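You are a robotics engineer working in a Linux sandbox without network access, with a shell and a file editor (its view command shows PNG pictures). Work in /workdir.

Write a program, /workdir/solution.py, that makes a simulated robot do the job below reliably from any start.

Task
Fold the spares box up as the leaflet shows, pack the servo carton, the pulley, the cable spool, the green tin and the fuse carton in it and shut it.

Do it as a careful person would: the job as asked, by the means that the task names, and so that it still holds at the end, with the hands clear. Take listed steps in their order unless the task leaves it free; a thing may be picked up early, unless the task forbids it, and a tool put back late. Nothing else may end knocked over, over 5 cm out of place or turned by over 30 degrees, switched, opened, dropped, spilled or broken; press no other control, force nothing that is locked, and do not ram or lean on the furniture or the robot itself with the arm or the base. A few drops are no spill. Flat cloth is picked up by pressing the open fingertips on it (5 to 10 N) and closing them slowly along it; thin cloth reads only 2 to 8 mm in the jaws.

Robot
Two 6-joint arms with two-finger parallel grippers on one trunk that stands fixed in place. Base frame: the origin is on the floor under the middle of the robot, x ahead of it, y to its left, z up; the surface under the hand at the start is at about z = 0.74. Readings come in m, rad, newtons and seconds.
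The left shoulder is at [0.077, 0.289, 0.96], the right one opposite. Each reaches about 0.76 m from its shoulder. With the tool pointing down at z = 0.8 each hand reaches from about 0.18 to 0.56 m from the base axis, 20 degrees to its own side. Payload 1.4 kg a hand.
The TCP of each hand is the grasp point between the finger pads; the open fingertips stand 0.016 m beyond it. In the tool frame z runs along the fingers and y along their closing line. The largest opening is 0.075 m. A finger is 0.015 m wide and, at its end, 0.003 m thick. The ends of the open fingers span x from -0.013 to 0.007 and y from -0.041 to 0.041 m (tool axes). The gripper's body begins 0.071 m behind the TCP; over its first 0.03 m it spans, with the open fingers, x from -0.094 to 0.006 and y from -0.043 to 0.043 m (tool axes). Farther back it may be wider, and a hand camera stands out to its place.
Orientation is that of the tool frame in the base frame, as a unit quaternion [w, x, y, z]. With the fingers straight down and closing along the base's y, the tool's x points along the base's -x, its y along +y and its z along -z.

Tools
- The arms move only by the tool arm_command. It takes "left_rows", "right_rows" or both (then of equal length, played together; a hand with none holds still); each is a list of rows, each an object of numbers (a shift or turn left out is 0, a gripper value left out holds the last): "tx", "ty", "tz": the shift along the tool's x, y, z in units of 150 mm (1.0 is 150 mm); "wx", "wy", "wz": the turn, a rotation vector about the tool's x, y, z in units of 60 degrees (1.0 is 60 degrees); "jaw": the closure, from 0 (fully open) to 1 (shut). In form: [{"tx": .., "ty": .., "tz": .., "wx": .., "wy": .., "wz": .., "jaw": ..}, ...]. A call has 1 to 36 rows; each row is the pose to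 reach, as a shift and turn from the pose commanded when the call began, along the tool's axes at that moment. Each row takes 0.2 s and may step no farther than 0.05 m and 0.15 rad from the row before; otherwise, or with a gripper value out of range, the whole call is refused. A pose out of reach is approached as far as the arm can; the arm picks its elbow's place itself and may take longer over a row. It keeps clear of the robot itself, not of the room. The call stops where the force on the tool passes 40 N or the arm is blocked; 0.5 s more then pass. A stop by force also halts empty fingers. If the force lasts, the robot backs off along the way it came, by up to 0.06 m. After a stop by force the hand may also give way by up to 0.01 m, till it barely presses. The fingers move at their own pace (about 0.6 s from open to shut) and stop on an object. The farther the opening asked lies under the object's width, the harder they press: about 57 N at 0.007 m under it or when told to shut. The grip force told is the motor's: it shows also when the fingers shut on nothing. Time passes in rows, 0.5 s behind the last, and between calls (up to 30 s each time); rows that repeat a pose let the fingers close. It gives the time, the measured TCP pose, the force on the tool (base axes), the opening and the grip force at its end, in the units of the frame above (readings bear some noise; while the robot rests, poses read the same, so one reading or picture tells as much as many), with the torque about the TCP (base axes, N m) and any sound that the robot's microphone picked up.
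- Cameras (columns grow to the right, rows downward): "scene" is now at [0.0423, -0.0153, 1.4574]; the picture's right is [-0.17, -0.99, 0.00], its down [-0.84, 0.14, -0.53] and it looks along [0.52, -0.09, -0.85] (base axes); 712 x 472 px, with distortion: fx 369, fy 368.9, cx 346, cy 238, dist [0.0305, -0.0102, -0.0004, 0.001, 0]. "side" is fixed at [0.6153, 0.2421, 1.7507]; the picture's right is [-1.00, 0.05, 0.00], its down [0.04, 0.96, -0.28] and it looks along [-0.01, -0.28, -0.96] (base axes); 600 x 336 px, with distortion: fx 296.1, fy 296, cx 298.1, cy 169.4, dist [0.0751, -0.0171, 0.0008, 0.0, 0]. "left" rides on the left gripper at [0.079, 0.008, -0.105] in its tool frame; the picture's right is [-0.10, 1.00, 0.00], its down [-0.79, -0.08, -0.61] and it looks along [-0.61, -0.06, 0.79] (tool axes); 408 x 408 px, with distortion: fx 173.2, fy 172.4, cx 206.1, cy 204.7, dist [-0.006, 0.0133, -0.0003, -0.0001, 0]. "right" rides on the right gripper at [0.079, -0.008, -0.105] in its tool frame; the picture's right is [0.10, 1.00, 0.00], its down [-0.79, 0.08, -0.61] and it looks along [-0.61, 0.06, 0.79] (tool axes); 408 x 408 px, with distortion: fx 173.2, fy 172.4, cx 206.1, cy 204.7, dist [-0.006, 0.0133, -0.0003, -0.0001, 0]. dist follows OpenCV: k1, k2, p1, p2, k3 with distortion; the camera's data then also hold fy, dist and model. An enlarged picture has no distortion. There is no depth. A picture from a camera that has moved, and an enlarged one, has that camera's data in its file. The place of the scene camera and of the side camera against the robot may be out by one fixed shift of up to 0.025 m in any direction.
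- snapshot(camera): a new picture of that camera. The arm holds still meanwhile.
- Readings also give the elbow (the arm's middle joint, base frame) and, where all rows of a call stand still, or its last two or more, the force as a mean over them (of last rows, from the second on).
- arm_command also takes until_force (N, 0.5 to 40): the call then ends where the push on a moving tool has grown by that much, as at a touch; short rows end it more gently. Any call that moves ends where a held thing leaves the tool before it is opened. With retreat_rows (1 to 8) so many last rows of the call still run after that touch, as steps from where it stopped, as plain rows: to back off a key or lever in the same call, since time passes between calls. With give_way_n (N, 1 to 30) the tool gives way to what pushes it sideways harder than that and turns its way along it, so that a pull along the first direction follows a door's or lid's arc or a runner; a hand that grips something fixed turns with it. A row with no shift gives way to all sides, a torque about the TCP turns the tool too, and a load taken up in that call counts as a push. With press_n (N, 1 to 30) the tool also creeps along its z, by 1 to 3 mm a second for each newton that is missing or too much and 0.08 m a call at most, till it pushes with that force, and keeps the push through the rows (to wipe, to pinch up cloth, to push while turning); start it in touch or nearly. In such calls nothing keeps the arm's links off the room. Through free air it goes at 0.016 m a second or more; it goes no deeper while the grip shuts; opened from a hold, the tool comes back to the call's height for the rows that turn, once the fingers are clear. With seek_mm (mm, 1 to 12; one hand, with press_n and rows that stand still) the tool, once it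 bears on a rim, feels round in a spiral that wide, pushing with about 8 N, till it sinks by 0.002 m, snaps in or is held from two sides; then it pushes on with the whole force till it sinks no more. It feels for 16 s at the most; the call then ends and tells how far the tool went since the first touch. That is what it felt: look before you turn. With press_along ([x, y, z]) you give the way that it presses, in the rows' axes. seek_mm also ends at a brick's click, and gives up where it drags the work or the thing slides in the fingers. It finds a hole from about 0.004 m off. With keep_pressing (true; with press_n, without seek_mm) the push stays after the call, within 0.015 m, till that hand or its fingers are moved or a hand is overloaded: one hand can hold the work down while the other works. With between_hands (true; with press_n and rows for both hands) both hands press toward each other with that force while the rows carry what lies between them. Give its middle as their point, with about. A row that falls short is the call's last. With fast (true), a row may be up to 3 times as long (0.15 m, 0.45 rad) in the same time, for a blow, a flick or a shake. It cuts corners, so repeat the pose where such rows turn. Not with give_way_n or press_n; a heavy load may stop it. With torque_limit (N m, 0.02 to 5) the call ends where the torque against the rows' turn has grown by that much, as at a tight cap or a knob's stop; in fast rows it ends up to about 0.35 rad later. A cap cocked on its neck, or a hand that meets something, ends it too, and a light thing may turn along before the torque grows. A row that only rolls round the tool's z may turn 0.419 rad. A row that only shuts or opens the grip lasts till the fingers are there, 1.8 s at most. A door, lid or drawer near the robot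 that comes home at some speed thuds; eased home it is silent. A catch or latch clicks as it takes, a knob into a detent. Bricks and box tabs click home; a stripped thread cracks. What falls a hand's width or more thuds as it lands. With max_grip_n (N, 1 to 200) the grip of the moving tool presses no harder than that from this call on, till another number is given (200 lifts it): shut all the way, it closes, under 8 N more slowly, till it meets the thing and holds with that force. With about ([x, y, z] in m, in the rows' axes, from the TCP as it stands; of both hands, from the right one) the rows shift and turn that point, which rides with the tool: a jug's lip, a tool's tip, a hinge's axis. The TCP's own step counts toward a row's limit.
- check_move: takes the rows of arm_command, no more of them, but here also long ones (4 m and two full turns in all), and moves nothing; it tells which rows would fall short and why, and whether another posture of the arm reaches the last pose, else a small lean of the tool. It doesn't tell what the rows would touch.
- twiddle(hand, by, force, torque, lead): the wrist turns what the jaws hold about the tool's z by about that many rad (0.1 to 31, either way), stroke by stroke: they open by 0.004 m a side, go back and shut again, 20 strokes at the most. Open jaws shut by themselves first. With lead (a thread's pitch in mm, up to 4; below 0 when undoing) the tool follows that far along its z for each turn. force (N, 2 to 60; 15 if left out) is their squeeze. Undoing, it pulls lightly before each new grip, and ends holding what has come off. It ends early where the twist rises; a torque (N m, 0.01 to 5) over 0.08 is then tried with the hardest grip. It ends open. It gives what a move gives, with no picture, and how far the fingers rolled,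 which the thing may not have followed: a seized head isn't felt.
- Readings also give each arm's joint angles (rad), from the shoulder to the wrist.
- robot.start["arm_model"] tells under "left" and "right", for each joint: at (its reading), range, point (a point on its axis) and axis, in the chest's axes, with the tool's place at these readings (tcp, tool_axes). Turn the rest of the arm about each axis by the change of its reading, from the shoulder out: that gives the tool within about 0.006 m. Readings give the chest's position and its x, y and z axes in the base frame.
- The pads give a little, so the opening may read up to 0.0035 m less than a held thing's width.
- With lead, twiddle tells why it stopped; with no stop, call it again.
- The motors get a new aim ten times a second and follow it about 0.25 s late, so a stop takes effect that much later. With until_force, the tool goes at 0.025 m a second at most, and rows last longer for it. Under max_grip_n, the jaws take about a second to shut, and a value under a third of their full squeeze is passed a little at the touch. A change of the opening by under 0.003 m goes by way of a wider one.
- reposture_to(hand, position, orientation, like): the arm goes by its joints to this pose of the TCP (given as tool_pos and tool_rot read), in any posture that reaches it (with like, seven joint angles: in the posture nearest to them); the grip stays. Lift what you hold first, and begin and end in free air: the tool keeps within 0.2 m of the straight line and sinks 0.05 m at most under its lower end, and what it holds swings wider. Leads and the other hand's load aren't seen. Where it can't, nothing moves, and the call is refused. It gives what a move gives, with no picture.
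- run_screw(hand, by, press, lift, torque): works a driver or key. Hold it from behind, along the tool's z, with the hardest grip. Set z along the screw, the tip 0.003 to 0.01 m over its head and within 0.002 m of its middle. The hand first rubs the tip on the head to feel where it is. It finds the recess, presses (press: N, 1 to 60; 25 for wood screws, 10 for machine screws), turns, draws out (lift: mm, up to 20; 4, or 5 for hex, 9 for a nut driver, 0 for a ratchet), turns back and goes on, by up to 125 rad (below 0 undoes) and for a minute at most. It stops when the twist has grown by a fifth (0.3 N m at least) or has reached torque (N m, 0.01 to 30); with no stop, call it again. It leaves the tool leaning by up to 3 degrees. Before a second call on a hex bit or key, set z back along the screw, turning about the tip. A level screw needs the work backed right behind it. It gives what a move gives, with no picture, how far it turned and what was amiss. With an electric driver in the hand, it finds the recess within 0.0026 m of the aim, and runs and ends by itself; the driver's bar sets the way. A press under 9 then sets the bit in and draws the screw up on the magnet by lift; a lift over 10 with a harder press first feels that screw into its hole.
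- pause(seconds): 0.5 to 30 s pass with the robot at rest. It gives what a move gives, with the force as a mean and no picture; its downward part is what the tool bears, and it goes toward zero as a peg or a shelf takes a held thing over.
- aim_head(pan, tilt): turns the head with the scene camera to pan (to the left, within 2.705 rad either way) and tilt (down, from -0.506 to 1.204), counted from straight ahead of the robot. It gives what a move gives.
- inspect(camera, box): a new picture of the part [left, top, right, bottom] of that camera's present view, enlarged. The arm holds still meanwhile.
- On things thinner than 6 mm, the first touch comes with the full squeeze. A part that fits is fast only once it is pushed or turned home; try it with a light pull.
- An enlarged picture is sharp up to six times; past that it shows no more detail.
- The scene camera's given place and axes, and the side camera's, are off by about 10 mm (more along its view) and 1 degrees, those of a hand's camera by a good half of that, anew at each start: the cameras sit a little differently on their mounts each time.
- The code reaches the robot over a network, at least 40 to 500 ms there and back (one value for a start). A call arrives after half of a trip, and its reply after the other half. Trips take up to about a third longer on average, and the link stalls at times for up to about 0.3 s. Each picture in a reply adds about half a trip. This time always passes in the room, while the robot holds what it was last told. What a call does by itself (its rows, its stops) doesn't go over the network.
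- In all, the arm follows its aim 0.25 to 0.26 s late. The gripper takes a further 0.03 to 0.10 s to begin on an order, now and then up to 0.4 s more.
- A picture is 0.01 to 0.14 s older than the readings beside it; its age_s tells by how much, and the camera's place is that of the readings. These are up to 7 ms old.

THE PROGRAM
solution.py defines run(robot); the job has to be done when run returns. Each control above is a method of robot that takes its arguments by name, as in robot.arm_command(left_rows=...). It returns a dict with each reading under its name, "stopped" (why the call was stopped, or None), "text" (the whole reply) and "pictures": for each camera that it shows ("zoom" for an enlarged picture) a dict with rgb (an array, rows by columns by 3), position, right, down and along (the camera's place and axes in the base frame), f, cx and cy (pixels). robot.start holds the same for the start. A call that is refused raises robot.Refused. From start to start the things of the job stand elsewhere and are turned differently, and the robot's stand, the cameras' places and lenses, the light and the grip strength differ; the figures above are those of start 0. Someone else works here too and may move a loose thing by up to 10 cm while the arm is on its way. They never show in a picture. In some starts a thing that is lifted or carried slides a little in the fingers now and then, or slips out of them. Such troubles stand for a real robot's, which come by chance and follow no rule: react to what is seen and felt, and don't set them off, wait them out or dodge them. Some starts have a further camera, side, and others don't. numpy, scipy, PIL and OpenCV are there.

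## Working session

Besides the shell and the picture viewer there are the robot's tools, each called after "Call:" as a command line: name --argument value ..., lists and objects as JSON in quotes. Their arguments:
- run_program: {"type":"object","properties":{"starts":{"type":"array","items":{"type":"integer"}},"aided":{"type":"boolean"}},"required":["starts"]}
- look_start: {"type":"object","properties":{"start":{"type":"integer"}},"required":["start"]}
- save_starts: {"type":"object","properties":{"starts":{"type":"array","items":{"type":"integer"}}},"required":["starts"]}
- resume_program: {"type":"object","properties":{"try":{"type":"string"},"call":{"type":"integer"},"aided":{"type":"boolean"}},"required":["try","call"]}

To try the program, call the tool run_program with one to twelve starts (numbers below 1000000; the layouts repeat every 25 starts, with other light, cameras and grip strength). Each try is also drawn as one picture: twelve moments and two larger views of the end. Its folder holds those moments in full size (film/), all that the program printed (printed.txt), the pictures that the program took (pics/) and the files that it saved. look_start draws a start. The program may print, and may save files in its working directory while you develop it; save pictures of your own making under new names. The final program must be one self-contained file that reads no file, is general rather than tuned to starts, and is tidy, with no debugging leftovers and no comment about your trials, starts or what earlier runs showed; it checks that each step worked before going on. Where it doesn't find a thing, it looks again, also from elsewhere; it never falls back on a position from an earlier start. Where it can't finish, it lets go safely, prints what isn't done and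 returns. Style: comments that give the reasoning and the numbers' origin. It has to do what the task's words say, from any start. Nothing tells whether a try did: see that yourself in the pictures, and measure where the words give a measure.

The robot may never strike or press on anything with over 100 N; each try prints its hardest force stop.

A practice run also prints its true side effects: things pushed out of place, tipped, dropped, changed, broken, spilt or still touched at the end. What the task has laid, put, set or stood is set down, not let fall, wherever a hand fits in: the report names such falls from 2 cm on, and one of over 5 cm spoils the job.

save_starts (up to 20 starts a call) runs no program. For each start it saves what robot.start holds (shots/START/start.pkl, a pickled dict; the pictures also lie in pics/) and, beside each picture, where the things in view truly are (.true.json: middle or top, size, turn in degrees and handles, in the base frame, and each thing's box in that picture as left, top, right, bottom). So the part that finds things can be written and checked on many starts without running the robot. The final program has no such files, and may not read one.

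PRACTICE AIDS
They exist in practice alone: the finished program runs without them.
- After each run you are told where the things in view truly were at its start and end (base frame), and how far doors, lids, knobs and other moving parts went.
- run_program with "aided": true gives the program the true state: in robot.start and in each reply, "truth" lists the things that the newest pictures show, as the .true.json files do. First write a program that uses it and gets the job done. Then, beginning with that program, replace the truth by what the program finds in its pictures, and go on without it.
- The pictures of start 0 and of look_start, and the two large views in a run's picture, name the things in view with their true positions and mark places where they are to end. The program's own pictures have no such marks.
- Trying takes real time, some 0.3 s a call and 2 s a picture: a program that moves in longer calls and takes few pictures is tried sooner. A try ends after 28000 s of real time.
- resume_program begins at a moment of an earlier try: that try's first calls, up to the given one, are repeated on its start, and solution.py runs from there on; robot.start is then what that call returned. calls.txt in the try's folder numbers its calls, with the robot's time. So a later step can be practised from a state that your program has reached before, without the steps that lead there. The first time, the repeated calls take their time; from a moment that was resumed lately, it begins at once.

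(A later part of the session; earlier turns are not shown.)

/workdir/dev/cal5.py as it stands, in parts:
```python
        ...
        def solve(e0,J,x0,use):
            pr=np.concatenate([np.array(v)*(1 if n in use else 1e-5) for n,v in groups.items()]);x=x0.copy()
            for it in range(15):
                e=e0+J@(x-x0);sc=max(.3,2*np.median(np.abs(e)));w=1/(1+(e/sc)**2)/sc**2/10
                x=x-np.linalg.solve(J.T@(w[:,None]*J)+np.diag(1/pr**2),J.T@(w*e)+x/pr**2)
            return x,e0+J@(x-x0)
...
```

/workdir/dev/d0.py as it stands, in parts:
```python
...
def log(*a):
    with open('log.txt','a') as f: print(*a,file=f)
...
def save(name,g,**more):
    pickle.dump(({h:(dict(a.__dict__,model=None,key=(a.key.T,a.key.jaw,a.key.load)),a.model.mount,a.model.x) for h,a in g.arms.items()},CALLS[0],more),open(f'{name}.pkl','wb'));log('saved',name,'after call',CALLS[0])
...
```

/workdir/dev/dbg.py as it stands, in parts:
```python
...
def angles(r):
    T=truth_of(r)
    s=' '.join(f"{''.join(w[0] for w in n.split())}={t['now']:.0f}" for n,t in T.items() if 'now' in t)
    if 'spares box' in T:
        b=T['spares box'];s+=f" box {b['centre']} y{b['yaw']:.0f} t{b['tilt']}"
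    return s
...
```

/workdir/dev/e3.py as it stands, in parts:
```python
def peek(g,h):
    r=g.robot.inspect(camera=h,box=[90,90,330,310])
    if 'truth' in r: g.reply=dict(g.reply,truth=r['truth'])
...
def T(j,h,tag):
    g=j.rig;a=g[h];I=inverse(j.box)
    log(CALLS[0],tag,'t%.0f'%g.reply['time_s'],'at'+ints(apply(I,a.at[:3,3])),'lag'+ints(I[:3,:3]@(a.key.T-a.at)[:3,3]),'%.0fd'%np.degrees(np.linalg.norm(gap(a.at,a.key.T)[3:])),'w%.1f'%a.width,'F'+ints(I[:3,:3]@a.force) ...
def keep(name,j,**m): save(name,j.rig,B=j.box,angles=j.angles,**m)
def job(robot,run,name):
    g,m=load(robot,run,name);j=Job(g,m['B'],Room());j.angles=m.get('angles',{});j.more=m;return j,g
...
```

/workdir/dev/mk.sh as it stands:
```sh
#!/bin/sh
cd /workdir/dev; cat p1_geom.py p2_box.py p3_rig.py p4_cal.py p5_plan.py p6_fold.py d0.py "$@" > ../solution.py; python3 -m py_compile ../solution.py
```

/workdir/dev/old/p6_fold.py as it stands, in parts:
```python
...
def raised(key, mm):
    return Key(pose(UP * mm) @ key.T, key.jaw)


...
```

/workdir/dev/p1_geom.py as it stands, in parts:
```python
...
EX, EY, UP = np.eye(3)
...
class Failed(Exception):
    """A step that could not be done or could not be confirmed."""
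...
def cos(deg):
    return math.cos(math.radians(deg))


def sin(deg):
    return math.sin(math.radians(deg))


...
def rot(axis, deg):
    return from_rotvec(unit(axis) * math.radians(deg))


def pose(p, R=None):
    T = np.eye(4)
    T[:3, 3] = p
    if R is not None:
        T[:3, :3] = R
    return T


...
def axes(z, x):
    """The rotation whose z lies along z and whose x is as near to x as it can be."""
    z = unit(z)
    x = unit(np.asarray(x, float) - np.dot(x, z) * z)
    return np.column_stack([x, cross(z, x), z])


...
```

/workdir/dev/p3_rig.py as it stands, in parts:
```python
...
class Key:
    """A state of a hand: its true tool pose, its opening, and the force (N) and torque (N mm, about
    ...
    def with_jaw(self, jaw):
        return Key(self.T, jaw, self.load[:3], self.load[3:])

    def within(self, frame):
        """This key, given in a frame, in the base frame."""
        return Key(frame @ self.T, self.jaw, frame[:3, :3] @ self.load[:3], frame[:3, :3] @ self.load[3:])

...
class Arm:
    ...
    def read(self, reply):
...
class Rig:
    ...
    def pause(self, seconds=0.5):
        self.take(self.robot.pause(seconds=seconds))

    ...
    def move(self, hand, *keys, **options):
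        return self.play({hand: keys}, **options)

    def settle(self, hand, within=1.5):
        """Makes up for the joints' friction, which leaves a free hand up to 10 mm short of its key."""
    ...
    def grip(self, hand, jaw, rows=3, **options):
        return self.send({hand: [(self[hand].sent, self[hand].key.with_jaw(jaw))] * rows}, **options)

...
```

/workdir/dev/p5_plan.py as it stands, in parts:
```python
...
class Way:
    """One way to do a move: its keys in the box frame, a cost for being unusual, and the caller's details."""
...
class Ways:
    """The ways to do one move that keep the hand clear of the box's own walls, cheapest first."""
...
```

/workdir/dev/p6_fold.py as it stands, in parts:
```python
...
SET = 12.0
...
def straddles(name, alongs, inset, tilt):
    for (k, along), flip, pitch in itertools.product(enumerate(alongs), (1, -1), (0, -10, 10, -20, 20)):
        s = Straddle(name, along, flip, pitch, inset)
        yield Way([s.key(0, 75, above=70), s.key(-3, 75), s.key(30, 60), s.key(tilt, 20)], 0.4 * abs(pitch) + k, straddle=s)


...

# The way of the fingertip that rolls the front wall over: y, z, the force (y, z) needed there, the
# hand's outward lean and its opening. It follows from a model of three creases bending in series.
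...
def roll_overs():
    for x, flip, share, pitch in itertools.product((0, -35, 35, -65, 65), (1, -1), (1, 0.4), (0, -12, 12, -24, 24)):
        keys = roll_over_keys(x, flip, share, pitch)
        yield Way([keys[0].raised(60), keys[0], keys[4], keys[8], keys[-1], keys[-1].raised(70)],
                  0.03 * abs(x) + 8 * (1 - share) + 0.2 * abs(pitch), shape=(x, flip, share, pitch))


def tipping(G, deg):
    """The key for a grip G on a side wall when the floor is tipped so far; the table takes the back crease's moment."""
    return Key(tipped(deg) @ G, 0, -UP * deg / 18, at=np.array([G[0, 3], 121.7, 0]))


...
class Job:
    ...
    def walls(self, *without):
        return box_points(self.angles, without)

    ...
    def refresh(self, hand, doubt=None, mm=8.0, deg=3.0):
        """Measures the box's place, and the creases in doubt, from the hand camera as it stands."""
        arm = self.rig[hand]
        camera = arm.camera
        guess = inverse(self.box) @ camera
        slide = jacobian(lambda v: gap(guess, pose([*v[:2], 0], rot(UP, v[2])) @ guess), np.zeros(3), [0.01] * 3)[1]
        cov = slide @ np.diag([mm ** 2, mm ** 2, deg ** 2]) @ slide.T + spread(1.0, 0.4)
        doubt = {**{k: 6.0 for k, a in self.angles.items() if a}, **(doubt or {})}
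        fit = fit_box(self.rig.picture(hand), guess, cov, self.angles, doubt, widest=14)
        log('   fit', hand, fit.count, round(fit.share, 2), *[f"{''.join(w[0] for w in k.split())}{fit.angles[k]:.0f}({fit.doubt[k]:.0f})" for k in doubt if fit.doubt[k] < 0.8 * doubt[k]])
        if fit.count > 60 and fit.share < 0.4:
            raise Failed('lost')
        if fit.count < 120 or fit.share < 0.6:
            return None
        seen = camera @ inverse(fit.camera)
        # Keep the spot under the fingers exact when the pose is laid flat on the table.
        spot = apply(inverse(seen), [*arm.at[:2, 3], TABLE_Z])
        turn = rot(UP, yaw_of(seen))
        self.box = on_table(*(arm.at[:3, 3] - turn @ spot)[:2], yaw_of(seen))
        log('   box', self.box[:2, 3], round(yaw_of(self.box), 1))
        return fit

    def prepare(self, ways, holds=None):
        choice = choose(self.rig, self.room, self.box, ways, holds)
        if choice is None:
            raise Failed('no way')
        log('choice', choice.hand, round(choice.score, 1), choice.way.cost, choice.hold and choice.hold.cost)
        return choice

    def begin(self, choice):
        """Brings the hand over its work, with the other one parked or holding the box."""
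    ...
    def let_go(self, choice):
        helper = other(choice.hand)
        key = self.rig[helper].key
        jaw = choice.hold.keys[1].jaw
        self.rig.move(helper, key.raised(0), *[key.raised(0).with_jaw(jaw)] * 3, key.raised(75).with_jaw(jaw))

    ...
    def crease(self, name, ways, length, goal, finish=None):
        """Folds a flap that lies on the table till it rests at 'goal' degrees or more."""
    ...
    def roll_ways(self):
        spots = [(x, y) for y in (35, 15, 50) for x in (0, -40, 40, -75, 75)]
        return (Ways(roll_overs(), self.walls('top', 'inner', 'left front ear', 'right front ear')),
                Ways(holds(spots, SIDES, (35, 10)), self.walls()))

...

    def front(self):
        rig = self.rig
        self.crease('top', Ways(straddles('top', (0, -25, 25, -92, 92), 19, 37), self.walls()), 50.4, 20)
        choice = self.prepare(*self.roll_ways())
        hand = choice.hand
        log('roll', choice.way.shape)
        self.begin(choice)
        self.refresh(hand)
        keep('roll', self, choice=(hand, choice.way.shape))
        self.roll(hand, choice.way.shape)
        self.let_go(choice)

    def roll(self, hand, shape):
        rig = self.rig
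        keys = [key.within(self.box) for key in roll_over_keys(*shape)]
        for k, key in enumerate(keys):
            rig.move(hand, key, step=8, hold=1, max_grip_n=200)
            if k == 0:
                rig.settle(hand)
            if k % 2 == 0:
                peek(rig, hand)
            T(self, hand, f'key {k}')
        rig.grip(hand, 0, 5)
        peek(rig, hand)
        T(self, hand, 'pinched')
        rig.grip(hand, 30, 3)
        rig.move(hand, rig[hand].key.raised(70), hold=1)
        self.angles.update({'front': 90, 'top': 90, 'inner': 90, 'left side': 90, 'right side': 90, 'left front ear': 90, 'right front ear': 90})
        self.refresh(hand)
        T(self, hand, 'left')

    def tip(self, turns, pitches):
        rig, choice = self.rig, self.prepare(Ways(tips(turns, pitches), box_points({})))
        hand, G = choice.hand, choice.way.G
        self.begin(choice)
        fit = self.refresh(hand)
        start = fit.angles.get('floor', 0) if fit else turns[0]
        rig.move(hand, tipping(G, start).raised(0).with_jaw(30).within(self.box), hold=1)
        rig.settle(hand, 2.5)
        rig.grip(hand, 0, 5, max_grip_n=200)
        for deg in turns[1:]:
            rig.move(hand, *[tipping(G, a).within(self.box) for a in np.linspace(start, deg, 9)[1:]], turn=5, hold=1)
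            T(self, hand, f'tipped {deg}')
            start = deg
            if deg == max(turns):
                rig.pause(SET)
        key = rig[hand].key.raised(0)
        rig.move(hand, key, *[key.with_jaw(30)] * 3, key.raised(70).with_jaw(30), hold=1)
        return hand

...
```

View /workdir/dev/a.png

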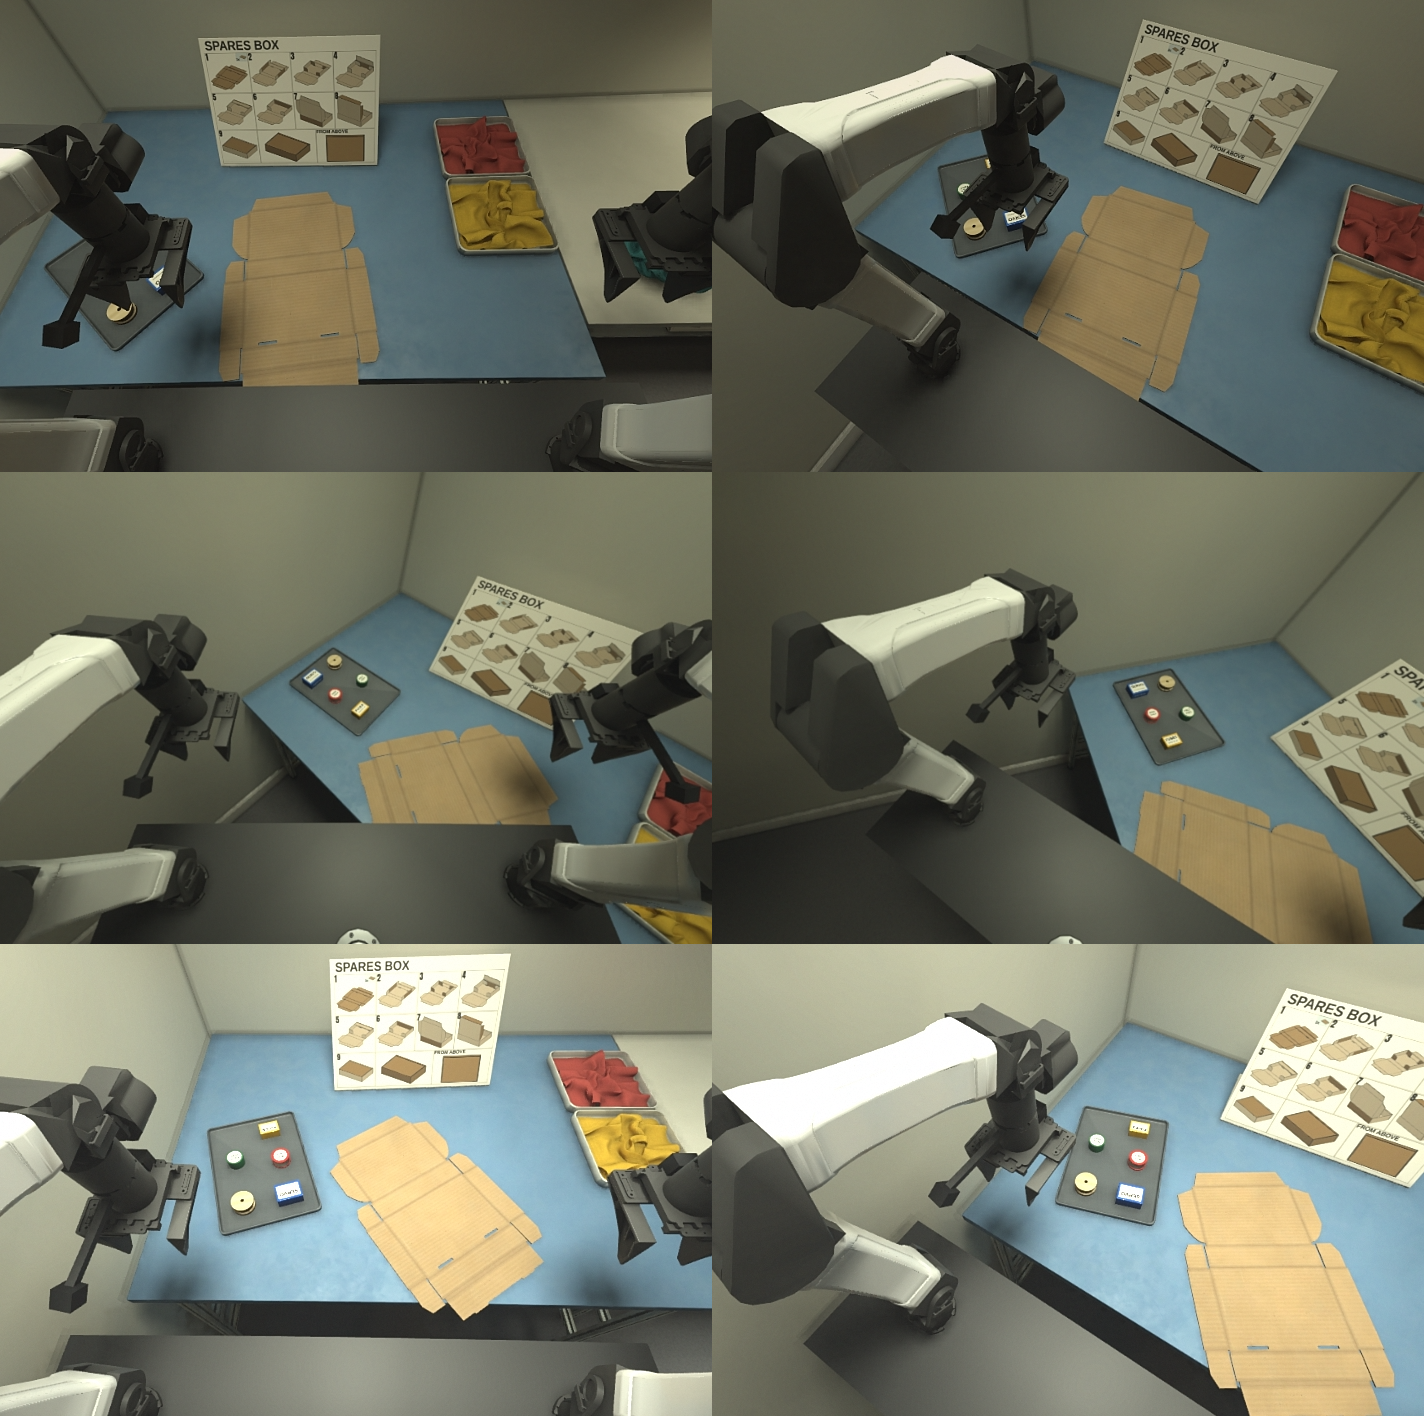

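```bash
cd /workdir; cat dev/mont.py; cat > dev/mm.py <<'EOF'
# mm.py run cols width n1 n2 ... (picture numbers or a-b) -> dev/a.png
import sys,glob,os
from PIL import Image,ImageDraw
d=sorted(glob.glob('/workdir/runs/*'))[-1] if sys.argv[1]=='last' else glob.glob(f'/workdir/runs/{sys.argv[1]}*')[0]
cols,w=int(sys.argv[2]),int(sys.argv[3]);F=sorted(glob.glob(d+'/pics/*.png'),key=lambda f:int(os.path.basename(f).split('_')[0]))
sel=[]
for a in sys.argv[4:]:
    if a[0]=='-': sel+=F[int(a):];continue
    lo,hi=(a.split('-')+[a])[:2] if '-' in a else (a,a)
    sel+=[f for f in F if int(lo)<=int(os.path.basename(f).split('_')[0])<=int(hi)]
if os.path.exists('/workdir/dev/a.png'): os.remove('/workdir/dev/a.png')
ims=[Image.open(f).convert('RGB') for f in sel];h=max(int(i.size[1]*w/i.size[0]) for i in ims)
M=Image.new('RGB',(cols*w,h*((len(ims)+cols-1)//cols)))
for k,(f,i) in enumerate(zip(sel,ims)):
    i=i.resize((w,int(i.size[1]*w/i.size[0])),Image.LANCZOS);ImageDraw.Draw(i).text((3,3),os.path.basename(f)[:-4],fill=(255,255,0));M.paste(i,(k%cols*w,k//cols*h))
M.save('/workdir/dev/a.png');print(len(sel))
EOF
python3 dev/mm.py last 4 330 231-250 258
```

```text
import sys,glob
from PIL import Image,ImageDraw
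# usage: mont.py rundir [cols] [width] [first] [last] [pattern]
d=sys.argv[1]
if d=='last': d=sorted(glob.glob('/workdir/runs/*'))[-1]
elif d.isdigit(): d=glob.glob(f'/workdir/runs/{int(d):03d}_*')[0]
a=sys.argv[2:]+[None]*5
cols=int(a[0] or 3);w=int(a[1] or 520);lo=int(a[2] or 1);hi=int(a[3] or 9999);pat=a[4] or ''
num=lambda f:int(f.split('/')[-1].split('_')[0])
fs=sorted([f for f in glob.glob(d+'/pics/*.png') if lo<=num(f)<=hi and pat in f.split('/')[-1]],key=num)
ims=[Image.open(f).convert('RGB') for f in fs]
h=max(int(i.size[1]*w/i.size[0]) for i in ims); h=min(h,w if all(i.size[0]==i.size[1] for i in ims) else int(w*2/3))
M=Image.new('RGB',(cols*w,-(-len(ims)//cols)*h))
for k,(f,i) in enumerate(zip(fs,ims)):
    s=min(w/i.size[0],h/i.size[1]);i=i.resize((int(i.size[0]*s),int(i.size[1]*s)),Image.LANCZOS)
    ImageDraw.Draw(i).text((3,3),f.split('/')[-1],fill=(255,255,0))
    M.paste(i,((k%cols)*w,(k//cols)*h))
M.save('/workdir/dev/a.png');print(d,len(ims),M.size)
8
```

View /workdir/dev/a.png

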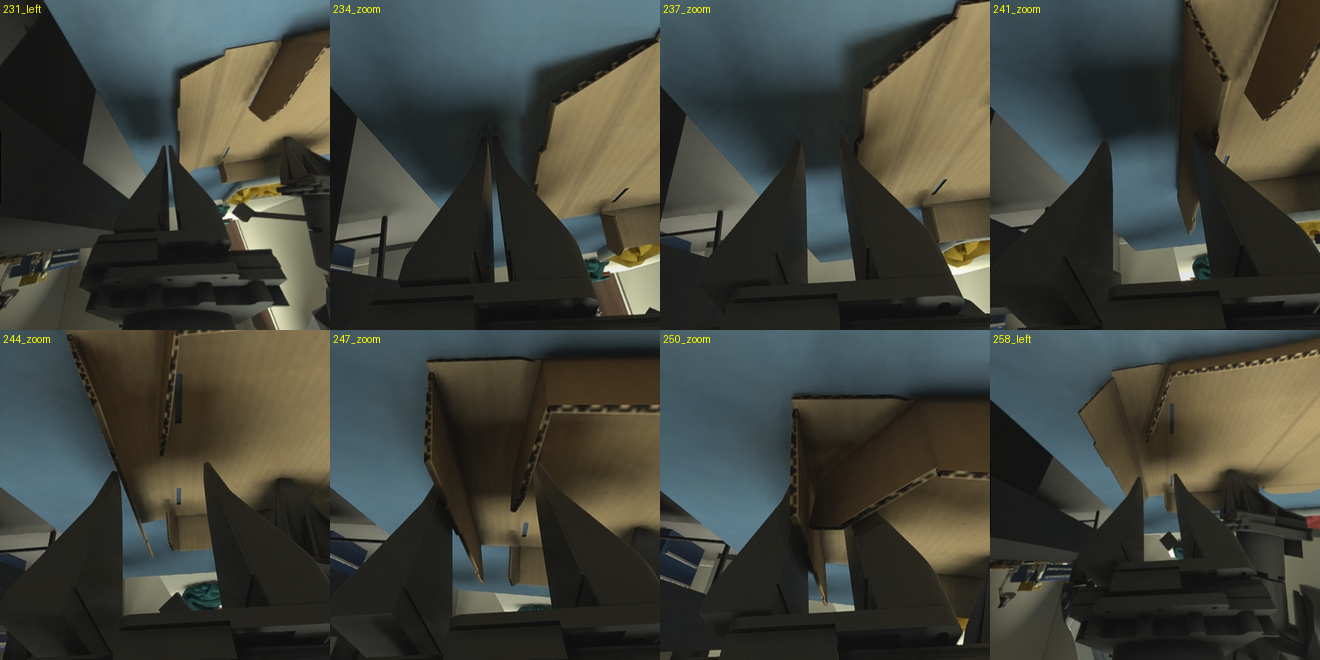

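```bash
cd /workdir/dev; cat > sim4.py <<'EOF'
import numpy as np,math
# planar quasi-static model, plateau creases. y inward, z up. path rows: y,z of inner tip, fy,fz, outward lean, jaw
Ls=np.array([45.1,6.8,46.0]);R=np.radians
def pts(th):
    a=np.cumsum(th);d=np.c_[-np.cos(a),np.sin(a)];return np.vstack([[-76.5,1.5],[-76.5,1.5]+np.cumsum(d*Ls[:,None],0)]),d
def law(th,mx,M0,keep):
    mx=np.maximum(mx,R(14));tp=np.maximum(0,keep*(mx-R(14)));return (M0+20*mx)*(th-tp)/(mx-tp)
def Hs(P):
    H=np.eye(3)*3000
    for i in range(3):
        J=np.array([[(P[i+1]-P[j])[1],-(P[i+1]-P[j])[0]] if j<=i else [0,0] for j in range(3)]);H+=J@J.T*30
    return H
def sim(path,mu,mx,verbose=False,mu_pad=1.0,M0=220,keep=.6,K=(.27,.5),fr=1.0,off=(0,0),N=1200,top_stop=93):
    mx=R(np.array(mx,float));th=np.maximum(0,keep*(mx-R(14)));hand=np.array(path[0][:2],float)+off;out=[];ft={};K=np.array(K)
    for seg,(a,b) in enumerate(zip(path,path[1:])):
        a,b=np.array(a,float),np.array(b,float)
        for s in np.minimum(1,np.arange(N)/(N*.75)):
            y,z,fy,fz,lean,jaw=a+s*(b-a);c,sn=math.cos(R(lean)),math.sin(R(lean))
            up=np.array([-sn,c]);inn=np.array([c,sn])
            P,d=pts(th);tau=-law(th,mx,M0,keep);F=K*(np.array([y,z])+off-hand)+[fy,fz]
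            tau[0]-=max(0,th[0]-R(91))*4000
            if th[0]>R(75): tau[:2]-=max(0,th[0]+th[1]-R(90+top_stop))*3000
            tau[1]-=max(0,th[1]-R(125))*3000
            tau[1:]-=max(0,th[1]+th[2]-R(181))*3000
            ot=hand-inn*(jaw+3)
            faces=[(hand+inn*1.5,up*.95+inn*.3,mu),(hand-inn*1.5,up,mu_pad),(ot+inn*1.5,up,mu_pad)]
            C=[]
            for i in range(3):
                for n_,t in enumerate((hand,ot)):
                    u=min(max((t-P[i])@d[i],0),Ls[i]);q=P[i]+u*d[i];v=t-q;D=math.hypot(*v)
                    if D<3:C.append((('t',i,n_),i,q,-v/D,3-D,mu))
                for n_,(o,e,m) in enumerate(faces):
                    e=e/math.hypot(*e);u=(P[i+1]-o)@e;v=P[i+1]-o-u*e;D=math.hypot(*v)
                    if 0<u<68 and D<1.5:C.append((('c',i,n_),i,P[i+1],v/D,1.5-D,m))
            new={};Js=[]
            for key,i,q,n,pen,m in C:
                t=np.array([-n[1],n[0]]);fn=12*pen;f=min(max(ft.get(key,0),-m*fn),m*fn);f2=fn*n+f*t
                J=np.array([[(q-P[j])[1],-(q-P[j])[0]] if j<=i else [0,0] for j in range(3)]);tau+=J@f2;F-=f2;new[key]=f;Js.append((key,J,t))
            dh=np.sign(F)*np.maximum(abs(F)-fr,0)/30
            dth=np.linalg.solve(Hs(P),tau)
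            for key,J,t in Js:new[key]-=4*((J.T@dth-dh)@t)
            ft=new;th=np.maximum(th+dth,0);hand=hand+dh;mx=np.maximum(mx,th)
        out.append(np.degrees(th).round())
        if verbose:print(seg+1,b,'hand',hand.round(),'ang',out[-1],'edge',pts(th)[0][3].round(),'F',(K*(b[:2]+off-hand)+b[2:4]).round(1),[k for k in new])
    return out,np.degrees(mx)
if __name__=='__main__':
    np.set_printoptions(suppress=True,linewidth=200)
    RO=[(-184, 7, 0, 0, 12, 4), (-166, 10, 2, 0, 12, 4), (-151, 26, 2, 0.5, 12, 20), (-127, 43, 2, 0, 12, 40),(-102, 59, 3, -1, 10, 46), (-74, 65, 3, -2, 5, 46), (-50, 60, 3, -3, 0, 46)]
    p=[(y,z+2,fy,fz,l*.4,j) for y,z,fy,fz,l,j in RO]
    for mu in (.5,1):print(mu);sim(p,mu,(0,52,12),True,N=2500)
EOF
time python3 sim4.py
```

```text
0.5
1 [-166.    12.     2.     0.     4.8    4. ] hand [-174.   12.] ang [ 0. 28.  2.] edge [-167.   28.] F [4.1 0.1] [('c', 2, 0)]
2 [-151.    28.     2.     0.5    4.8   20. ] hand [-162.   29.] ang [ 5. 38.  7.] edge [-156.   45.] F [ 5.1 -0.2] [('c', 2, 0)]
3 [-127.    45.     2.     0.     4.8   40. ] hand [-141.   46.] ang [13. 50. 12.] edge [-135.   62.] F [ 5.9 -0.5] [('c', 2, 0)]
4 [-102.   61.    3.   -1.    4.   46.] hand [-111.   62.] ang [34. 57. 12.] edge [-104.   78.] F [ 5.3 -1.5] [('t', 2, 0), ('c', 2, 0)]
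5 [-74.  67.   3.  -2.   2.  46.] hand [-83.  71.] ang [60. 54. 10.] edge [-71.  85.] F [ 5.5 -3.9] [('t', 2, 0)]
6 [-50.  62.   3.  -3.   0.  46.] hand [-51.  68.] ang [89. 49.  9.] edge [-34.  76.] F [ 3.4 -6. ] [('t', 2, 0)]
1
1 [-166.    12.     2.     0.     4.8    4. ] hand [-174.   12.] ang [ 0. 28.  2.] edge [-167.   28.] F [4.1 0.1] [('c', 2, 0)]
2 [-151.    28.     2.     0.5    4.8   20. ] hand [-162.   29.] ang [ 5. 38.  7.] edge [-156.   45.] F [ 5.1 -0.2] [('c', 2, 0)]
3 [-127.    45.     2.     0.     4.8   40. ] hand [-141.   46.] ang [13. 50. 12.] edge [-135.   62.] F [ 5.9 -0.5] [('c', 2, 0)]
4 [-102.   61.    3.   -1.    4.   46.] hand [-111.   62.] ang [34. 57. 12.] edge [-104.   78.] F [ 5.3 -1.5] [('t', 2, 0), ('c', 2, 0)]
5 [-74.  67.   3.  -2.   2.  46.] hand [-83.  71.] ang [60. 54. 10.] edge [-71.  85.] F [ 5.5 -3.9] [('t', 2, 0)]
6 [-50.  62.   3.  -3.   0.  46.] hand [-51.  68.] ang [89. 49.  9.] edge [-34.  76.] F [ 3.4 -6. ] [('t', 2, 0)]
real	0m15.745s
user	0m15.498s
sys	0m0.105s
```

```bash
cd /workdir/dev; python3 - <<'EOF'
import re
s=open('sim4.py').read()
s=s.replace("return (M0+20*mx)*(th-tp)/(mx-tp)","return (M0+20*mx+PEAK[0]*np.exp(-(mx-R(14))/R(25)))*(th-tp)/(mx-tp)").replace("def pts","PEAK=[70.]\ndef pts").replace("fr=1.0","fr=np.array([.7,2.])")
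open('sim4.py','w').write(s)
EOF
cat > s5.py <<'EOF'
from sim4 import *
np.set_printoptions(suppress=True,linewidth=200)
def outer(rows): return [(y+(j+1.5)*math.cos(R(l)),z+(j+1.5)*math.sin(R(l)),fy,fz,l,j) for y,z,fy,fz,l,j in rows]
RO=[(-184, 7, 0, 0, 12, 4), (-166, 10, 2, 0, 12, 4), (-151, 26, 2, 0.5, 12, 20), (-127, 43, 2, 0, 12, 40),(-102, 59, 3, -1, 10, 46), (-74, 65, 3, -2, 5, 46), (-50, 60, 3, -3, 0, 46)]
print('old');sim([(y,z+2,fy,fz,l*.4,j) for y,z,fy,fz,l,j in RO],1,(0,52,12),True,N=2000,M0=190)
L=[(-178,5,0,0,0,66),(-168,6,2,1,0,66),(-158,20,3,3,0,60),(-143,38,4,3,0,50),(-123,55,4,3,0,40),(-99,67,4,2,0,34),(-72,72,4,0,0,30),(-46,66,4,-2,0,30)]
for mu,mx in ((.5,55),(1,55),(.5,70)):
    print(mu,mx);sim(outer(L),mu,(0,mx,12),True,mu_pad=mu,N=2000,M0=190)
EOF
time python3 s5.py | cut -c1-150
```

```text
old
1 [-166.    12.     2.     0.     4.8    4. ] hand [-174.   10.] ang [ 0. 29.  2.] edge [-167.   28.] F [4.1 1. ] [('c', 2, 0)]
2 [-151.    28.     2.     0.5    4.8   20. ] hand [-162.   27.] ang [ 5. 40.  6.] edge [-155.   46.] F [5.  0.8] [('c', 2, 0)]
3 [-127.    45.     2.     0.     4.8   40. ] hand [-140.   43.] ang [11. 56. 10.] edge [-133.   62.] F [5.5 0.9] [('c', 2, 0)]
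4 [-102.   61.    3.   -1.    4.   46.] hand [-111.   57.] ang [30. 65.  9.] edge [-104.   76.] F [5.5 0.8] [('t', 2, 0), ('c', 2, 0)]
5 [-74.  67.   3.  -2.   2.  46.] hand [-83.  67.] ang [58. 63.  8.] edge [-69.  82.] F [ 5.5 -2.1] [('t', 2, 0)]
6 [-50.  62.   3.  -3.   0.  46.] hand [-52.  67.] ang [89. 54.  5.] edge [-33.  76.] F [ 3.6 -5.3] [('t', 2, 0)]
0.5 55
1 [-100.5    6.     2.     1.     0.    66. ] hand [-102.    5.] ang [ 0. 27.  1.] edge [-168.   27.] F [2.4 1.5] [('c', 2, 2)]
2 [-96.5  20.    3.    3.    0.   60. ] hand [-98.  22.] ang [ 5. 37.  4.] edge [-158.   44.] F [3.3 1.9] [('c', 2, 2)]
3 [-91.5  38.    4.    3.    0.   50. ] hand [-91.  38.] ang [12. 48.  8.] edge [-141.   60.] F [3.9 2.8] [('c', 2, 2)]
4 [-81.5  55.    4.    3.    0.   40. ] hand [-81.  56.] ang [31. 46.  7.] edge [-121.   77.] F [3.8 2.5] [('c', 2, 2)]
5 [-63.5  67.    4.    2.    0.   34. ] hand [-66.  68.] ang [52. 40.  5.] edge [-98.  90.] F [4.8 1.4] [('t', 2, 1)]
6 [-40.5  72.    4.    0.    0.   30. ] hand [-42.  73.] ang [75. 41.  5.] edge [-61.  90.] F [ 4.4 -0.6] [('t', 2, 1)]
7 [-14.5  66.    4.   -2.    0.   30. ] hand [-18.  70.] ang [92. 43.  6.] edge [-34.  80.] F [ 5.  -3.9] [('t', 2, 1)]
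1 55
1 [-100.5    6.     2.     1.     0.    66. ] hand [-102.    5.] ang [ 0. 27.  1.] edge [-168.   27.] F [2.4 1.5] [('c', 2, 2)]
2 [-96.5  20.    3.    3.    0.   60. ] hand [-98.  22.] ang [ 5. 37.  4.] edge [-158.   44.] F [3.3 1.9] [('c', 2, 2)]
3 [-91.5  38.    4.    3.    0.   50. ] hand [-91.  38.] ang [12. 48.  8.] edge [-141.   60.] F [3.9 2.8] [('c', 2, 2)]
4 [-81.5  55.    4.    3.    0.   40. ] hand [-81.  56.] ang [31. 46.  7.] edge [-121.   77.] F [3.8 2.5] [('c', 2, 2)]
5 [-63.5  67.    4.    2.    0.   34. ] hand [-66.  68.] ang [52. 40.  5.] edge [-98.  90.] F [4.8 1.4] [('t', 2, 1)]
6 [-40.5  72.    4.    0.    0.   30. ] hand [-42.  73.] ang [75. 41.  5.] edge [-61.  90.] F [ 4.4 -0.6] [('t', 2, 1)]
7 [-14.5  66.    4.   -2.    0.   30. ] hand [-20.  69.] ang [93. 42.  5.] edge [-34.  81.] F [ 5.4 -3.5] [('t', 2, 1)]
0.5 70
1 [-100.5    6.     2.     1.     0.    66. ] hand [-98.   5.] ang [ 0. 35.  1.] edge [-164.   32.] F [1.4 1.5] [('c', 2, 2)]
2 [-96.5  20.    3.    3.    0.   60. ] hand [-93.  21.] ang [ 5. 45.  3.] edge [-153.   48.] F [2.  2.5] [('c', 2, 2)]
3 [-91.5  38.    4.    3.    0.   50. ] hand [-88.  38.] ang [10. 55.  6.] edge [-138.   60.] F [3.  3.1] [('c', 2, 2)]
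4 [-81.5  55.    4.    3.    0.   40. ] hand [-81.  55.] ang [19. 61.  8.] edge [-122.   69.] F [3.9 3.1] [('c', 2, 2)]
5 [-63.5  67.    4.    2.    0.   34. ] hand [-67.  68.] ang [40. 59.  7.] edge [-97.  82.] F [4.9 1.3] [('t', 2, 1)]
6 [-40.5  72.    4.    0.    0.   30. ] hand [-42.  73.] ang [63. 60.  7.] edge [-64.  82.] F [ 4.3 -0.7] [('t', 2, 1)]
7 [-14.5  66.    4.   -2.    0.   30. ] hand [-13.  70.] ang [90. 53.  5.] edge [-33.  76.] F [ 3.7 -4. ] [('t', 2, 1)]
real	0m36.366s
user	0m36.386s
sys	0m0.044s
```

```bash
cd /workdir/dev; cat > s5.py <<'EOF'
from sim4 import *
import sys
from multiprocessing import Pool
np.set_printoptions(suppress=True,linewidth=200)
P2=[(-142,70,0,0,0,46),(-105,72,2,0,0,46),(-72,72,3,-1,0,46),(-48,66,3,-3,0,46),(-42,54,3,-5,0,46),(-42,44,3,-6,-5,46),(-43,34,2,-6,-8,46),(-47,27,0,-6,-8,33),(-55,21,-1,-5,-5,20),(-64,18,0,-2,0,10)]
def f(a):
    mu,off,stop=a
    o,_=sim(P2,mu,(91,55,12),False,mu_pad=mu,N=1800,M0=190,off=np.array(off,float),top_stop=stop)
    return f"{a} "+' '.join('%d,%d,%d'%tuple(x) for x in o)
if __name__=='__main__':
    sim(P2,.8,(91,55,12),True,mu_pad=.8,N=1800,M0=190)
    with Pool(2) as p:
        for l in p.map(f,[(.4,(0,0),93),(1,(0,0),93),(.8,(6,0),93),(.8,(-8,0),93),(.8,(0,5),93),(.8,(0,-6),93),(.8,(0,0),110),(.4,(-5,3),110)]):print(l)
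EOF
time python3 s5.py | cut -c1-170
```

```text
1 [-105.   72.    2.    0.    0.   46.] hand [-107.   75.] ang [55. 36.  4.] edge [-99.  91.] F [ 2.5 -1.3] [('c', 2, 0)]
2 [-72.  72.   3.  -1.   0.  46.] hand [-73.  75.] ang [76. 40.  5.] edge [-60.  91.] F [ 3.2 -2.6] [('t', 2, 0)]
3 [-48.  66.   3.  -3.   0.  46.] hand [-52.  70.] ang [92. 43.  6.] edge [-34.  80.] F [ 4.  -4.9] [('t', 2, 0)]
4 [-42.  54.   3.  -5.   0.  46.] hand [-45.  61.] ang [93. 58.  9.] edge [-25.  66.] F [ 3.8 -8.4] [('t', 2, 0)]
5 [-42.  44.   3.  -6.  -5.  46.] hand [-43.  50.] ang [93. 78.  9.] edge [-22.  48.] F [ 3.2 -9.1] [('t', 2, 0)]
6 [-43.  34.   2.  -6.  -8.  46.] hand [-43.  43.] ang [93. 90. 10.] edge [-23.  36.] F [  1.9 -10.4] [('t', 2, 0)]
7 [-47.  27.   0.  -6.  -8.  33.] hand [-45.  41.] ang [91. 93. 13.] edge [-25.  32.] F [ -0.6 -12.8] [('t', 2, 0)]
8 [-55.  21.  -1.  -5.  -5.  20.] hand [-57.  40.] ang [89. 96. 24.] edge [-30.  24.] F [ -0.5 -14.7] [('t', 0, 1), ('c', 0, 2), ('t', 2, 0)]
9 [-64.  18.   0.  -2.   0.  10.] hand [-78.  34.] ang [ 69. 120.  45.] edge [-59.   6.] F [ 3.7 -9.8] [('t', 0, 1), ('t', 2, 0)]
(0.4, (0, 0), 93) 58,33,3 79,36,3 92,41,5 94,54,9 94,74,9 92,91,10 91,94,14 91,94,25 87,97,38
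(1, (0, 0), 93) 54,37,4 75,42,5 92,44,6 93,59,9 93,79,9 93,91,10 91,94,14 88,97,26 65,125,42
(0.8, (6, 0), 93) 58,37,4 81,39,4 93,45,6 94,59,9 94,77,9 94,89,10 92,92,13 92,93,23 92,93,35
(0.8, (-8, 0), 93) 52,33,3 70,40,5 89,42,5 92,55,9 92,78,9 92,92,10 84,101,13 69,121,20 63,126,45
(0.8, (0, 5), 93) 54,35,4 75,41,5 91,42,6 93,55,10 92,74,10 92,88,10 90,94,12 89,96,18 80,104,29
(0.8, (0, -6), 93) 56,36,4 78,39,4 93,44,6 94,59,9 94,82,9 94,90,10 92,93,13 90,95,21 67,125,42
(0.8, (0, 0), 110) 55,36,4 76,40,5 92,43,6 93,58,9 93,78,9 93,92,9 92,106,9 89,113,16 70,126,43
(0.4, (-5, 3), 110) 55,32,3 75,37,4 91,39,4 93,52,8 92,71,9 92,89,9 91,102,9 85,116,10 75,127,24
real	1m16.858s
user	2m14.041s
sys	0m0.185s
```

```bash
cd /workdir/dev; cat > s5.py <<'EOF'
from sim4 import *
import sys
from multiprocessing import Pool
np.set_printoptions(suppress=True,linewidth=200)
P2=[(-142,72,0,0,0,50),(-105,76,2,0,0,50),(-72,78,3,-1,0,50),(-45,72,4,-3,0,50),(-35,60,3,-5,0,52),(-33,48,2,-7,0,54),(-34,38,0,-8,0,52),(-39,28,-2,-7,0,43),(-47,20,-4,-5,0,33),(-57,15,-4,-2,0,21),(-66,14,0,0,0,10)]
def f(a):
    mu,off,stop=a
    o,_=sim(P2,mu,(91,55,12),False,mu_pad=mu,N=1800,M0=190,off=np.array(off,float),top_stop=stop)
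    return f"{a} "+' '.join('%d,%d,%d'%tuple(x) for x in o[3:])
if __name__=='__main__':
    sim(P2,.8,(91,55,12),True,mu_pad=.8,N=1800,M0=190)
    with Pool(2) as p:
        for l in p.map(f,[(.4,(0,0),93),(1,(0,0),93),(.8,(6,0),93),(.8,(-8,0),93),(.8,(0,5),93),(.8,(0,-6),93),(.8,(0,0),110),(.4,(-5,3),110)]):print(l)
EOF
time python3 s5.py | cut -c1-170
```

```text
1 [-105.   76.    2.    0.    0.   50.] hand [-106.   78.] ang [55. 35.  4.] edge [-99.  91.] F [ 2.4 -0.8] [('c', 2, 0)]
2 [-72.  78.   3.  -1.   0.  50.] hand [-72.  79.] ang [76. 39.  5.] edge [-62.  91.] F [ 3.1 -1.3] [('t', 2, 0)]
3 [-45.  72.   4.  -3.   0.  50.] hand [-49.  72.] ang [92. 42.  6.] edge [-34.  81.] F [ 5.  -3.2] [('t', 2, 0)]
4 [-35.  60.   3.  -5.   0.  52.] hand [-42.  64.] ang [94. 54.  9.] edge [-25.  68.] F [ 4.9 -6.8] [('t', 2, 0)]
5 [-33.  48.   2.  -7.   0.  54.] hand [-39.  51.] ang [93. 77.  9.] edge [-21.  48.] F [ 3.7 -8.3] [('t', 2, 0)]
6 [-34.  38.   0.  -8.   0.  52.] hand [-40.  42.] ang [93. 91. 10.] edge [-23.  35.] F [ 1.6 -9.9] [('t', 2, 0)]
7 [-39.  28.  -2.  -7.   0.  43.] hand [-43.  38.] ang [91. 94. 16.] edge [-26.  30.] F [ -1.  -12.2] [('t', 2, 0)]
8 [-47.  20.  -4.  -5.   0.  33.] hand [-58.  31.] ang [ 75. 120.  18.] edge [-43.  19.] F [ -1.1 -10.4] [('t', 2, 0)]
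9 [-57.  15.  -4.  -2.   0.  21.] hand [-67.  28.] ang [ 74. 124.  31.] edge [-52.   8.] F [-1.2 -8.7] [('c', 0, 2), ('t', 2, 0)]
10 [-66.  14.   0.   0.   0.  10.] hand [-70.  28.] ang [ 84. 100.  79.] edge [-69.   0.] F [ 1.1 -6.8] [('c', 0, 2), ('t', 2, 0)]
(0.4, (0, 0), 93) 93,56,10 93,79,10 92,92,11 87,98,20 73,120,23 74,122,38 84,100,79
(1, (0, 0), 93) 94,55,9 93,77,9 93,91,11 91,94,17 74,121,18 74,123,33 74,126,47
(0.8, (6, 0), 93) 94,57,10 94,78,9 93,90,11 92,93,17 80,104,27 80,103,47 88,93,82
(0.8, (-8, 0), 93) 93,53,9 92,78,9 91,92,11 80,105,15 66,126,14 67,126,28 69,126,46
(0.8, (0, 5), 93) 93,53,9 92,73,10 92,89,10 86,99,13 71,119,12 72,126,14 69,126,42
(0.8, (0, -6), 93) 95,55,9 94,81,9 94,90,11 92,93,19 81,103,30 73,126,29 82,102,78
(0.8, (0, 0), 110) 94,54,9 93,77,9 93,93,9 91,108,10 76,124,11 75,125,25 73,126,45
(0.4, (-5, 3), 110) 93,53,9 92,74,10 92,92,10 85,110,10 70,126,12 72,126,24 70,126,44
real	1m41.807s
user	2m36.518s
sys	0m0.221s
```

```bash
cd /workdir/dev; python3 - <<'EOF'
s=open('s5.py').read()
import re
s=re.sub(r"P2=.*\n","P2=[(-142,72,0,0,0,52),(-105,76,2,0,0,52),(-72,78,3,-1,6,52),(-45,72,4,-3,12,52),(-35,60,4,-5,12,56),(-35,46,3,-8,12,56),(-39,38,2,-9,12,42),(-42,28,1,-10,8,36),(-46,17,0,-10,4,32),(-66,16,0,-4,0,10)]\n",s,1)
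open('s5.py','w').write(s)
EOF
time python3 s5.py | cut -c1-170
```

```text
1 [-105.   76.    2.    0.    0.   52.] hand [-106.   78.] ang [55. 35.  4.] edge [-99.  91.] F [ 2.4 -0.8] [('c', 2, 0)]
2 [-72.  78.   3.  -1.   6.  52.] hand [-72.  79.] ang [76. 39.  5.] edge [-62.  91.] F [ 3.1 -1.3] [('t', 2, 0)]
3 [-45.  72.   4.  -3.  12.  52.] hand [-49.  72.] ang [92. 42.  6.] edge [-34.  81.] F [ 5.  -3.2] [('t', 2, 0)]
4 [-35.  60.   4.  -5.  12.  56.] hand [-41.  63.] ang [94. 55.  9.] edge [-25.  67.] F [ 5.7 -6.5] [('t', 2, 0)]
5 [-35.  46.   3.  -8.  12.  56.] hand [-39.  47.] ang [93. 82.  9.] edge [-21.  43.] F [ 4.  -8.7] [('t', 2, 0)]
6 [-39.  38.   2.  -9.  12.  42.] hand [-40.  41.] ang [93. 91. 11.] edge [-23.  34.] F [  2.2 -10.6] [('t', 2, 0)]
7 [-42.  28.   1. -10.   8.  36.] hand [-42.  34.] ang [93. 92. 24.] edge [-28.  24.] F [  1.1 -13.2] [('t', 2, 0)]
8 [-46.  17.   0. -10.   4.  32.] hand [-45.  20.] ang [89. 95. 45.] edge [-40.  11.] F [ -0.4 -11.4] [('t', 0, 1), ('t', 2, 0)]
9 [-66.  16.   0.  -4.   0.  10.] hand [-67.  16.] ang [89. 89. 89.] edge [-68.   1.] F [ 0.2 -4. ] [('t', 0, 1), ('c', 0, 2), ('t', 2, 0)]
(0.4, (0, 0), 93) 94,57,10 92,85,10 90,94,12 86,98,30 86,98,50 89,94,85
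(1, (0, 0), 93) 94,55,9 93,82,9 93,91,11 92,92,25 90,94,46 89,86,93
(0.8, (6, 0), 93) 95,57,10 94,82,9 94,90,11 92,93,17 91,93,42 89,87,90
(0.8, (-8, 0), 93) 93,54,9 92,83,9 92,92,12 91,93,28 82,102,46 86,94,87
(0.8, (0, 5), 93) 94,53,9 93,78,10 92,91,10 87,97,13 85,99,39 88,90,88
(0.8, (0, -6), 93) 95,56,9 95,86,9 94,90,12 92,93,34 86,98,52 89,91,88
(0.8, (0, 0), 110) 94,55,9 93,82,9 93,95,9 92,109,11 91,110,23 89,108,69
(0.4, (-5, 3), 110) 93,53,9 92,80,10 92,94,10 90,110,11 85,117,25 88,112,66<stdin>:3: DeprecationWarning: 'count' is passed as positional argument

real	1m33.200s
user	2m39.803s
sys	0m0.180s
```

```bash
cd /workdir/dev; python3 - <<'EOF'
s=open('p6_fold.py').read()
a=s.index("# The way of the fingertip that rolls");b=s.index("def tipping")
s=s[:a]+'''# The front wall, its top and the inner wall are three creases in a row, and whichever bears the
# largest moment takes all the bend. These paths come from a static model of that. A row gives a
# fingertip's y and z, the force (y, z) needed there, the hand's outward lean and its opening.
# RAISE is for the outer pad, which drags the edge upwards so that the front wall's crease goes first.
RAISE = [(-179, 5, 0, 0, 0, 66), (-168, 6, 2, 1, 0, 66), (-158, 20, 3, 3, 0, 60), (-143, 38, 4, 3, 0, 50),
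         (-123, 55, 4, 3, 0, 40), (-99, 67, 4, 2, 0, 34), (-72, 72, 4, 0, 0, 30), (-46, 66, 4, -2, 0, 30)]
# ROLL is for the inner tip. It keeps pushing inwards till the outer finger is low enough to catch the
# front wall, which the lean brings about sooner; then both go down astride the doubled wall.
ROLL = [(-146, 72, 0, 0, 0, 10), (-105, 76, 2, 0, 0, 40), (-72, 78, 3, -1, 6, 52), (-45, 72, 4, -3, 12, 52),
        (-35, 60, 4, -5, 12, 56), (-35, 46, 3, -8, 12, 56), (-39, 38, 2, -9, 12, 42), (-42, 28, 1, -10, 8, 36),
        (-46, 17, 0, -10, 4, 32), (-66, 16, 0, -4, 0, 10)]


def front_keys(path, x, flip, pitch):
    keys = []
    for y, z, fy, fz, lean, jaw in path:
        R = rot(EX, lean) @ rot(EY, pitch) @ axes(-UP, [flip, 0, 0])
        tip, inward = np.array([x, y, z + 5 * abs(sin(pitch))]), R[:, 1] * np.sign(R[1, 1])
        keys.append(Key(pose(tip + inward * (jaw / 2 if path is RAISE else -jaw / 2 - 1.5), R), jaw, [0, fy, fz], at=tip))
    return keys


def front_ways():
    for x, flip, pitch in itertools.product((0, -35, 35, -65, 65), (1, -1), (0, -10, 10, -20, 20)):
        up, over = front_keys(RAISE, x, flip, pitch), front_keys(ROLL, x, flip, pitch)
        yield Way([up[0].raised(60), up[0], up[-1], over[0].raised(30), over[0], over[5], over[-1], over[-1].raised(70)],
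                  0.03 * abs(x) + 0.3 * abs(pitch), shape=(x, flip, pitch))


'''+s[b:]
s=s.replace("Ways(roll_overs(), self","Ways(front_ways(), self")
a=s.index("    def front(self):");b=s.index("    def tip(self")
s=s[:a]+'''    def front(self):
        rig = self.rig
        self.crease('top', Ways(straddles('top', (0, -25, 25, -92, 92), 19, 37), self.walls()), 50.4, 28)
        keep('pre', self)
        self.front2()

    def front2(self):
        rig = self.rig
        choice = self.prepare(*self.roll_ways())
        hand = choice.hand
        log('roll', choice.way.shape)
        self.begin(choice)
        self.refresh(hand)
        self.lift(hand, choice.way.shape)
        keep('roll', self, choice=(hand, choice.way.shape))
        self.roll(hand, choice.way.shape)
        self.let_go(choice)

    def lift(self, hand, shape):
        rig = self.rig
        keys = [key.within(self.box) for key in front_keys(RAISE, *shape)]
        for k, key in enumerate(keys):
            rig.move(hand, key, step=8, hold=1, max_grip_n=200)
            if k == 0:
                rig.settle(hand)
            if k % 2 == 1:
                peek(rig, hand)
            T(self, hand, f'lift {k}')
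        rig.pause(SET / 2)
        start = front_keys(ROLL, *shape)[0].within(self.box)
        rig.move(hand, *[key.raised(0).with_jaw(30) for key in keys[-2:3:-1]], keys[4].raised(50).with_jaw(30), start.raised(30), hold=1)
        self.angles.update({'front': 45, 'top': 30})
        fit = self.refresh(hand, {'front': 12, 'top': 12})
        T(self, hand, 'lifted')

    def roll(self, hand, shape):
        rig = self.rig
        keys = [key.within(self.box) for key in front_keys(ROLL, *shape)]
        for k, key in enumerate(keys):
            rig.move(hand, key, step=8, hold=1, max_grip_n=200)
            if k == 0:
                rig.settle(hand)
            if k % 2 == 1:
                peek(rig, hand)
            T(self, hand, f'key {k}')
        rig.grip(hand, 0, 5)
        peek(rig, hand)
        T(self, hand, 'pinched')
        rig.grip(hand, 30, 3)
        rig.move(hand, rig[hand].key.raised(70), hold=1)
        self.angles.update({'front': 90, 'top': 90, 'inner': 90, 'left side': 90, 'right side': 90, 'left front ear': 90, 'right front ear': 90})
        self.refresh(hand)
        T(self, hand, 'left')

'''+s[b:]
s=s.replace('''        if fit.count > 60 and fit.share < 0.4:
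            raise Failed('lost')
''','')
open('p6_fold.py','w').write(s)
EOF
cat > e2.py <<'EOF'
def run(robot):
    j,g=job(robot,31,'ears')
    try:
        j.front()
        keep('front',j)
    except Exception as e:
        import traceback;log(traceback.format_exc()[-600:])
EOF
./mk.sh e3.py e2.py
```

```text
(no output)
```

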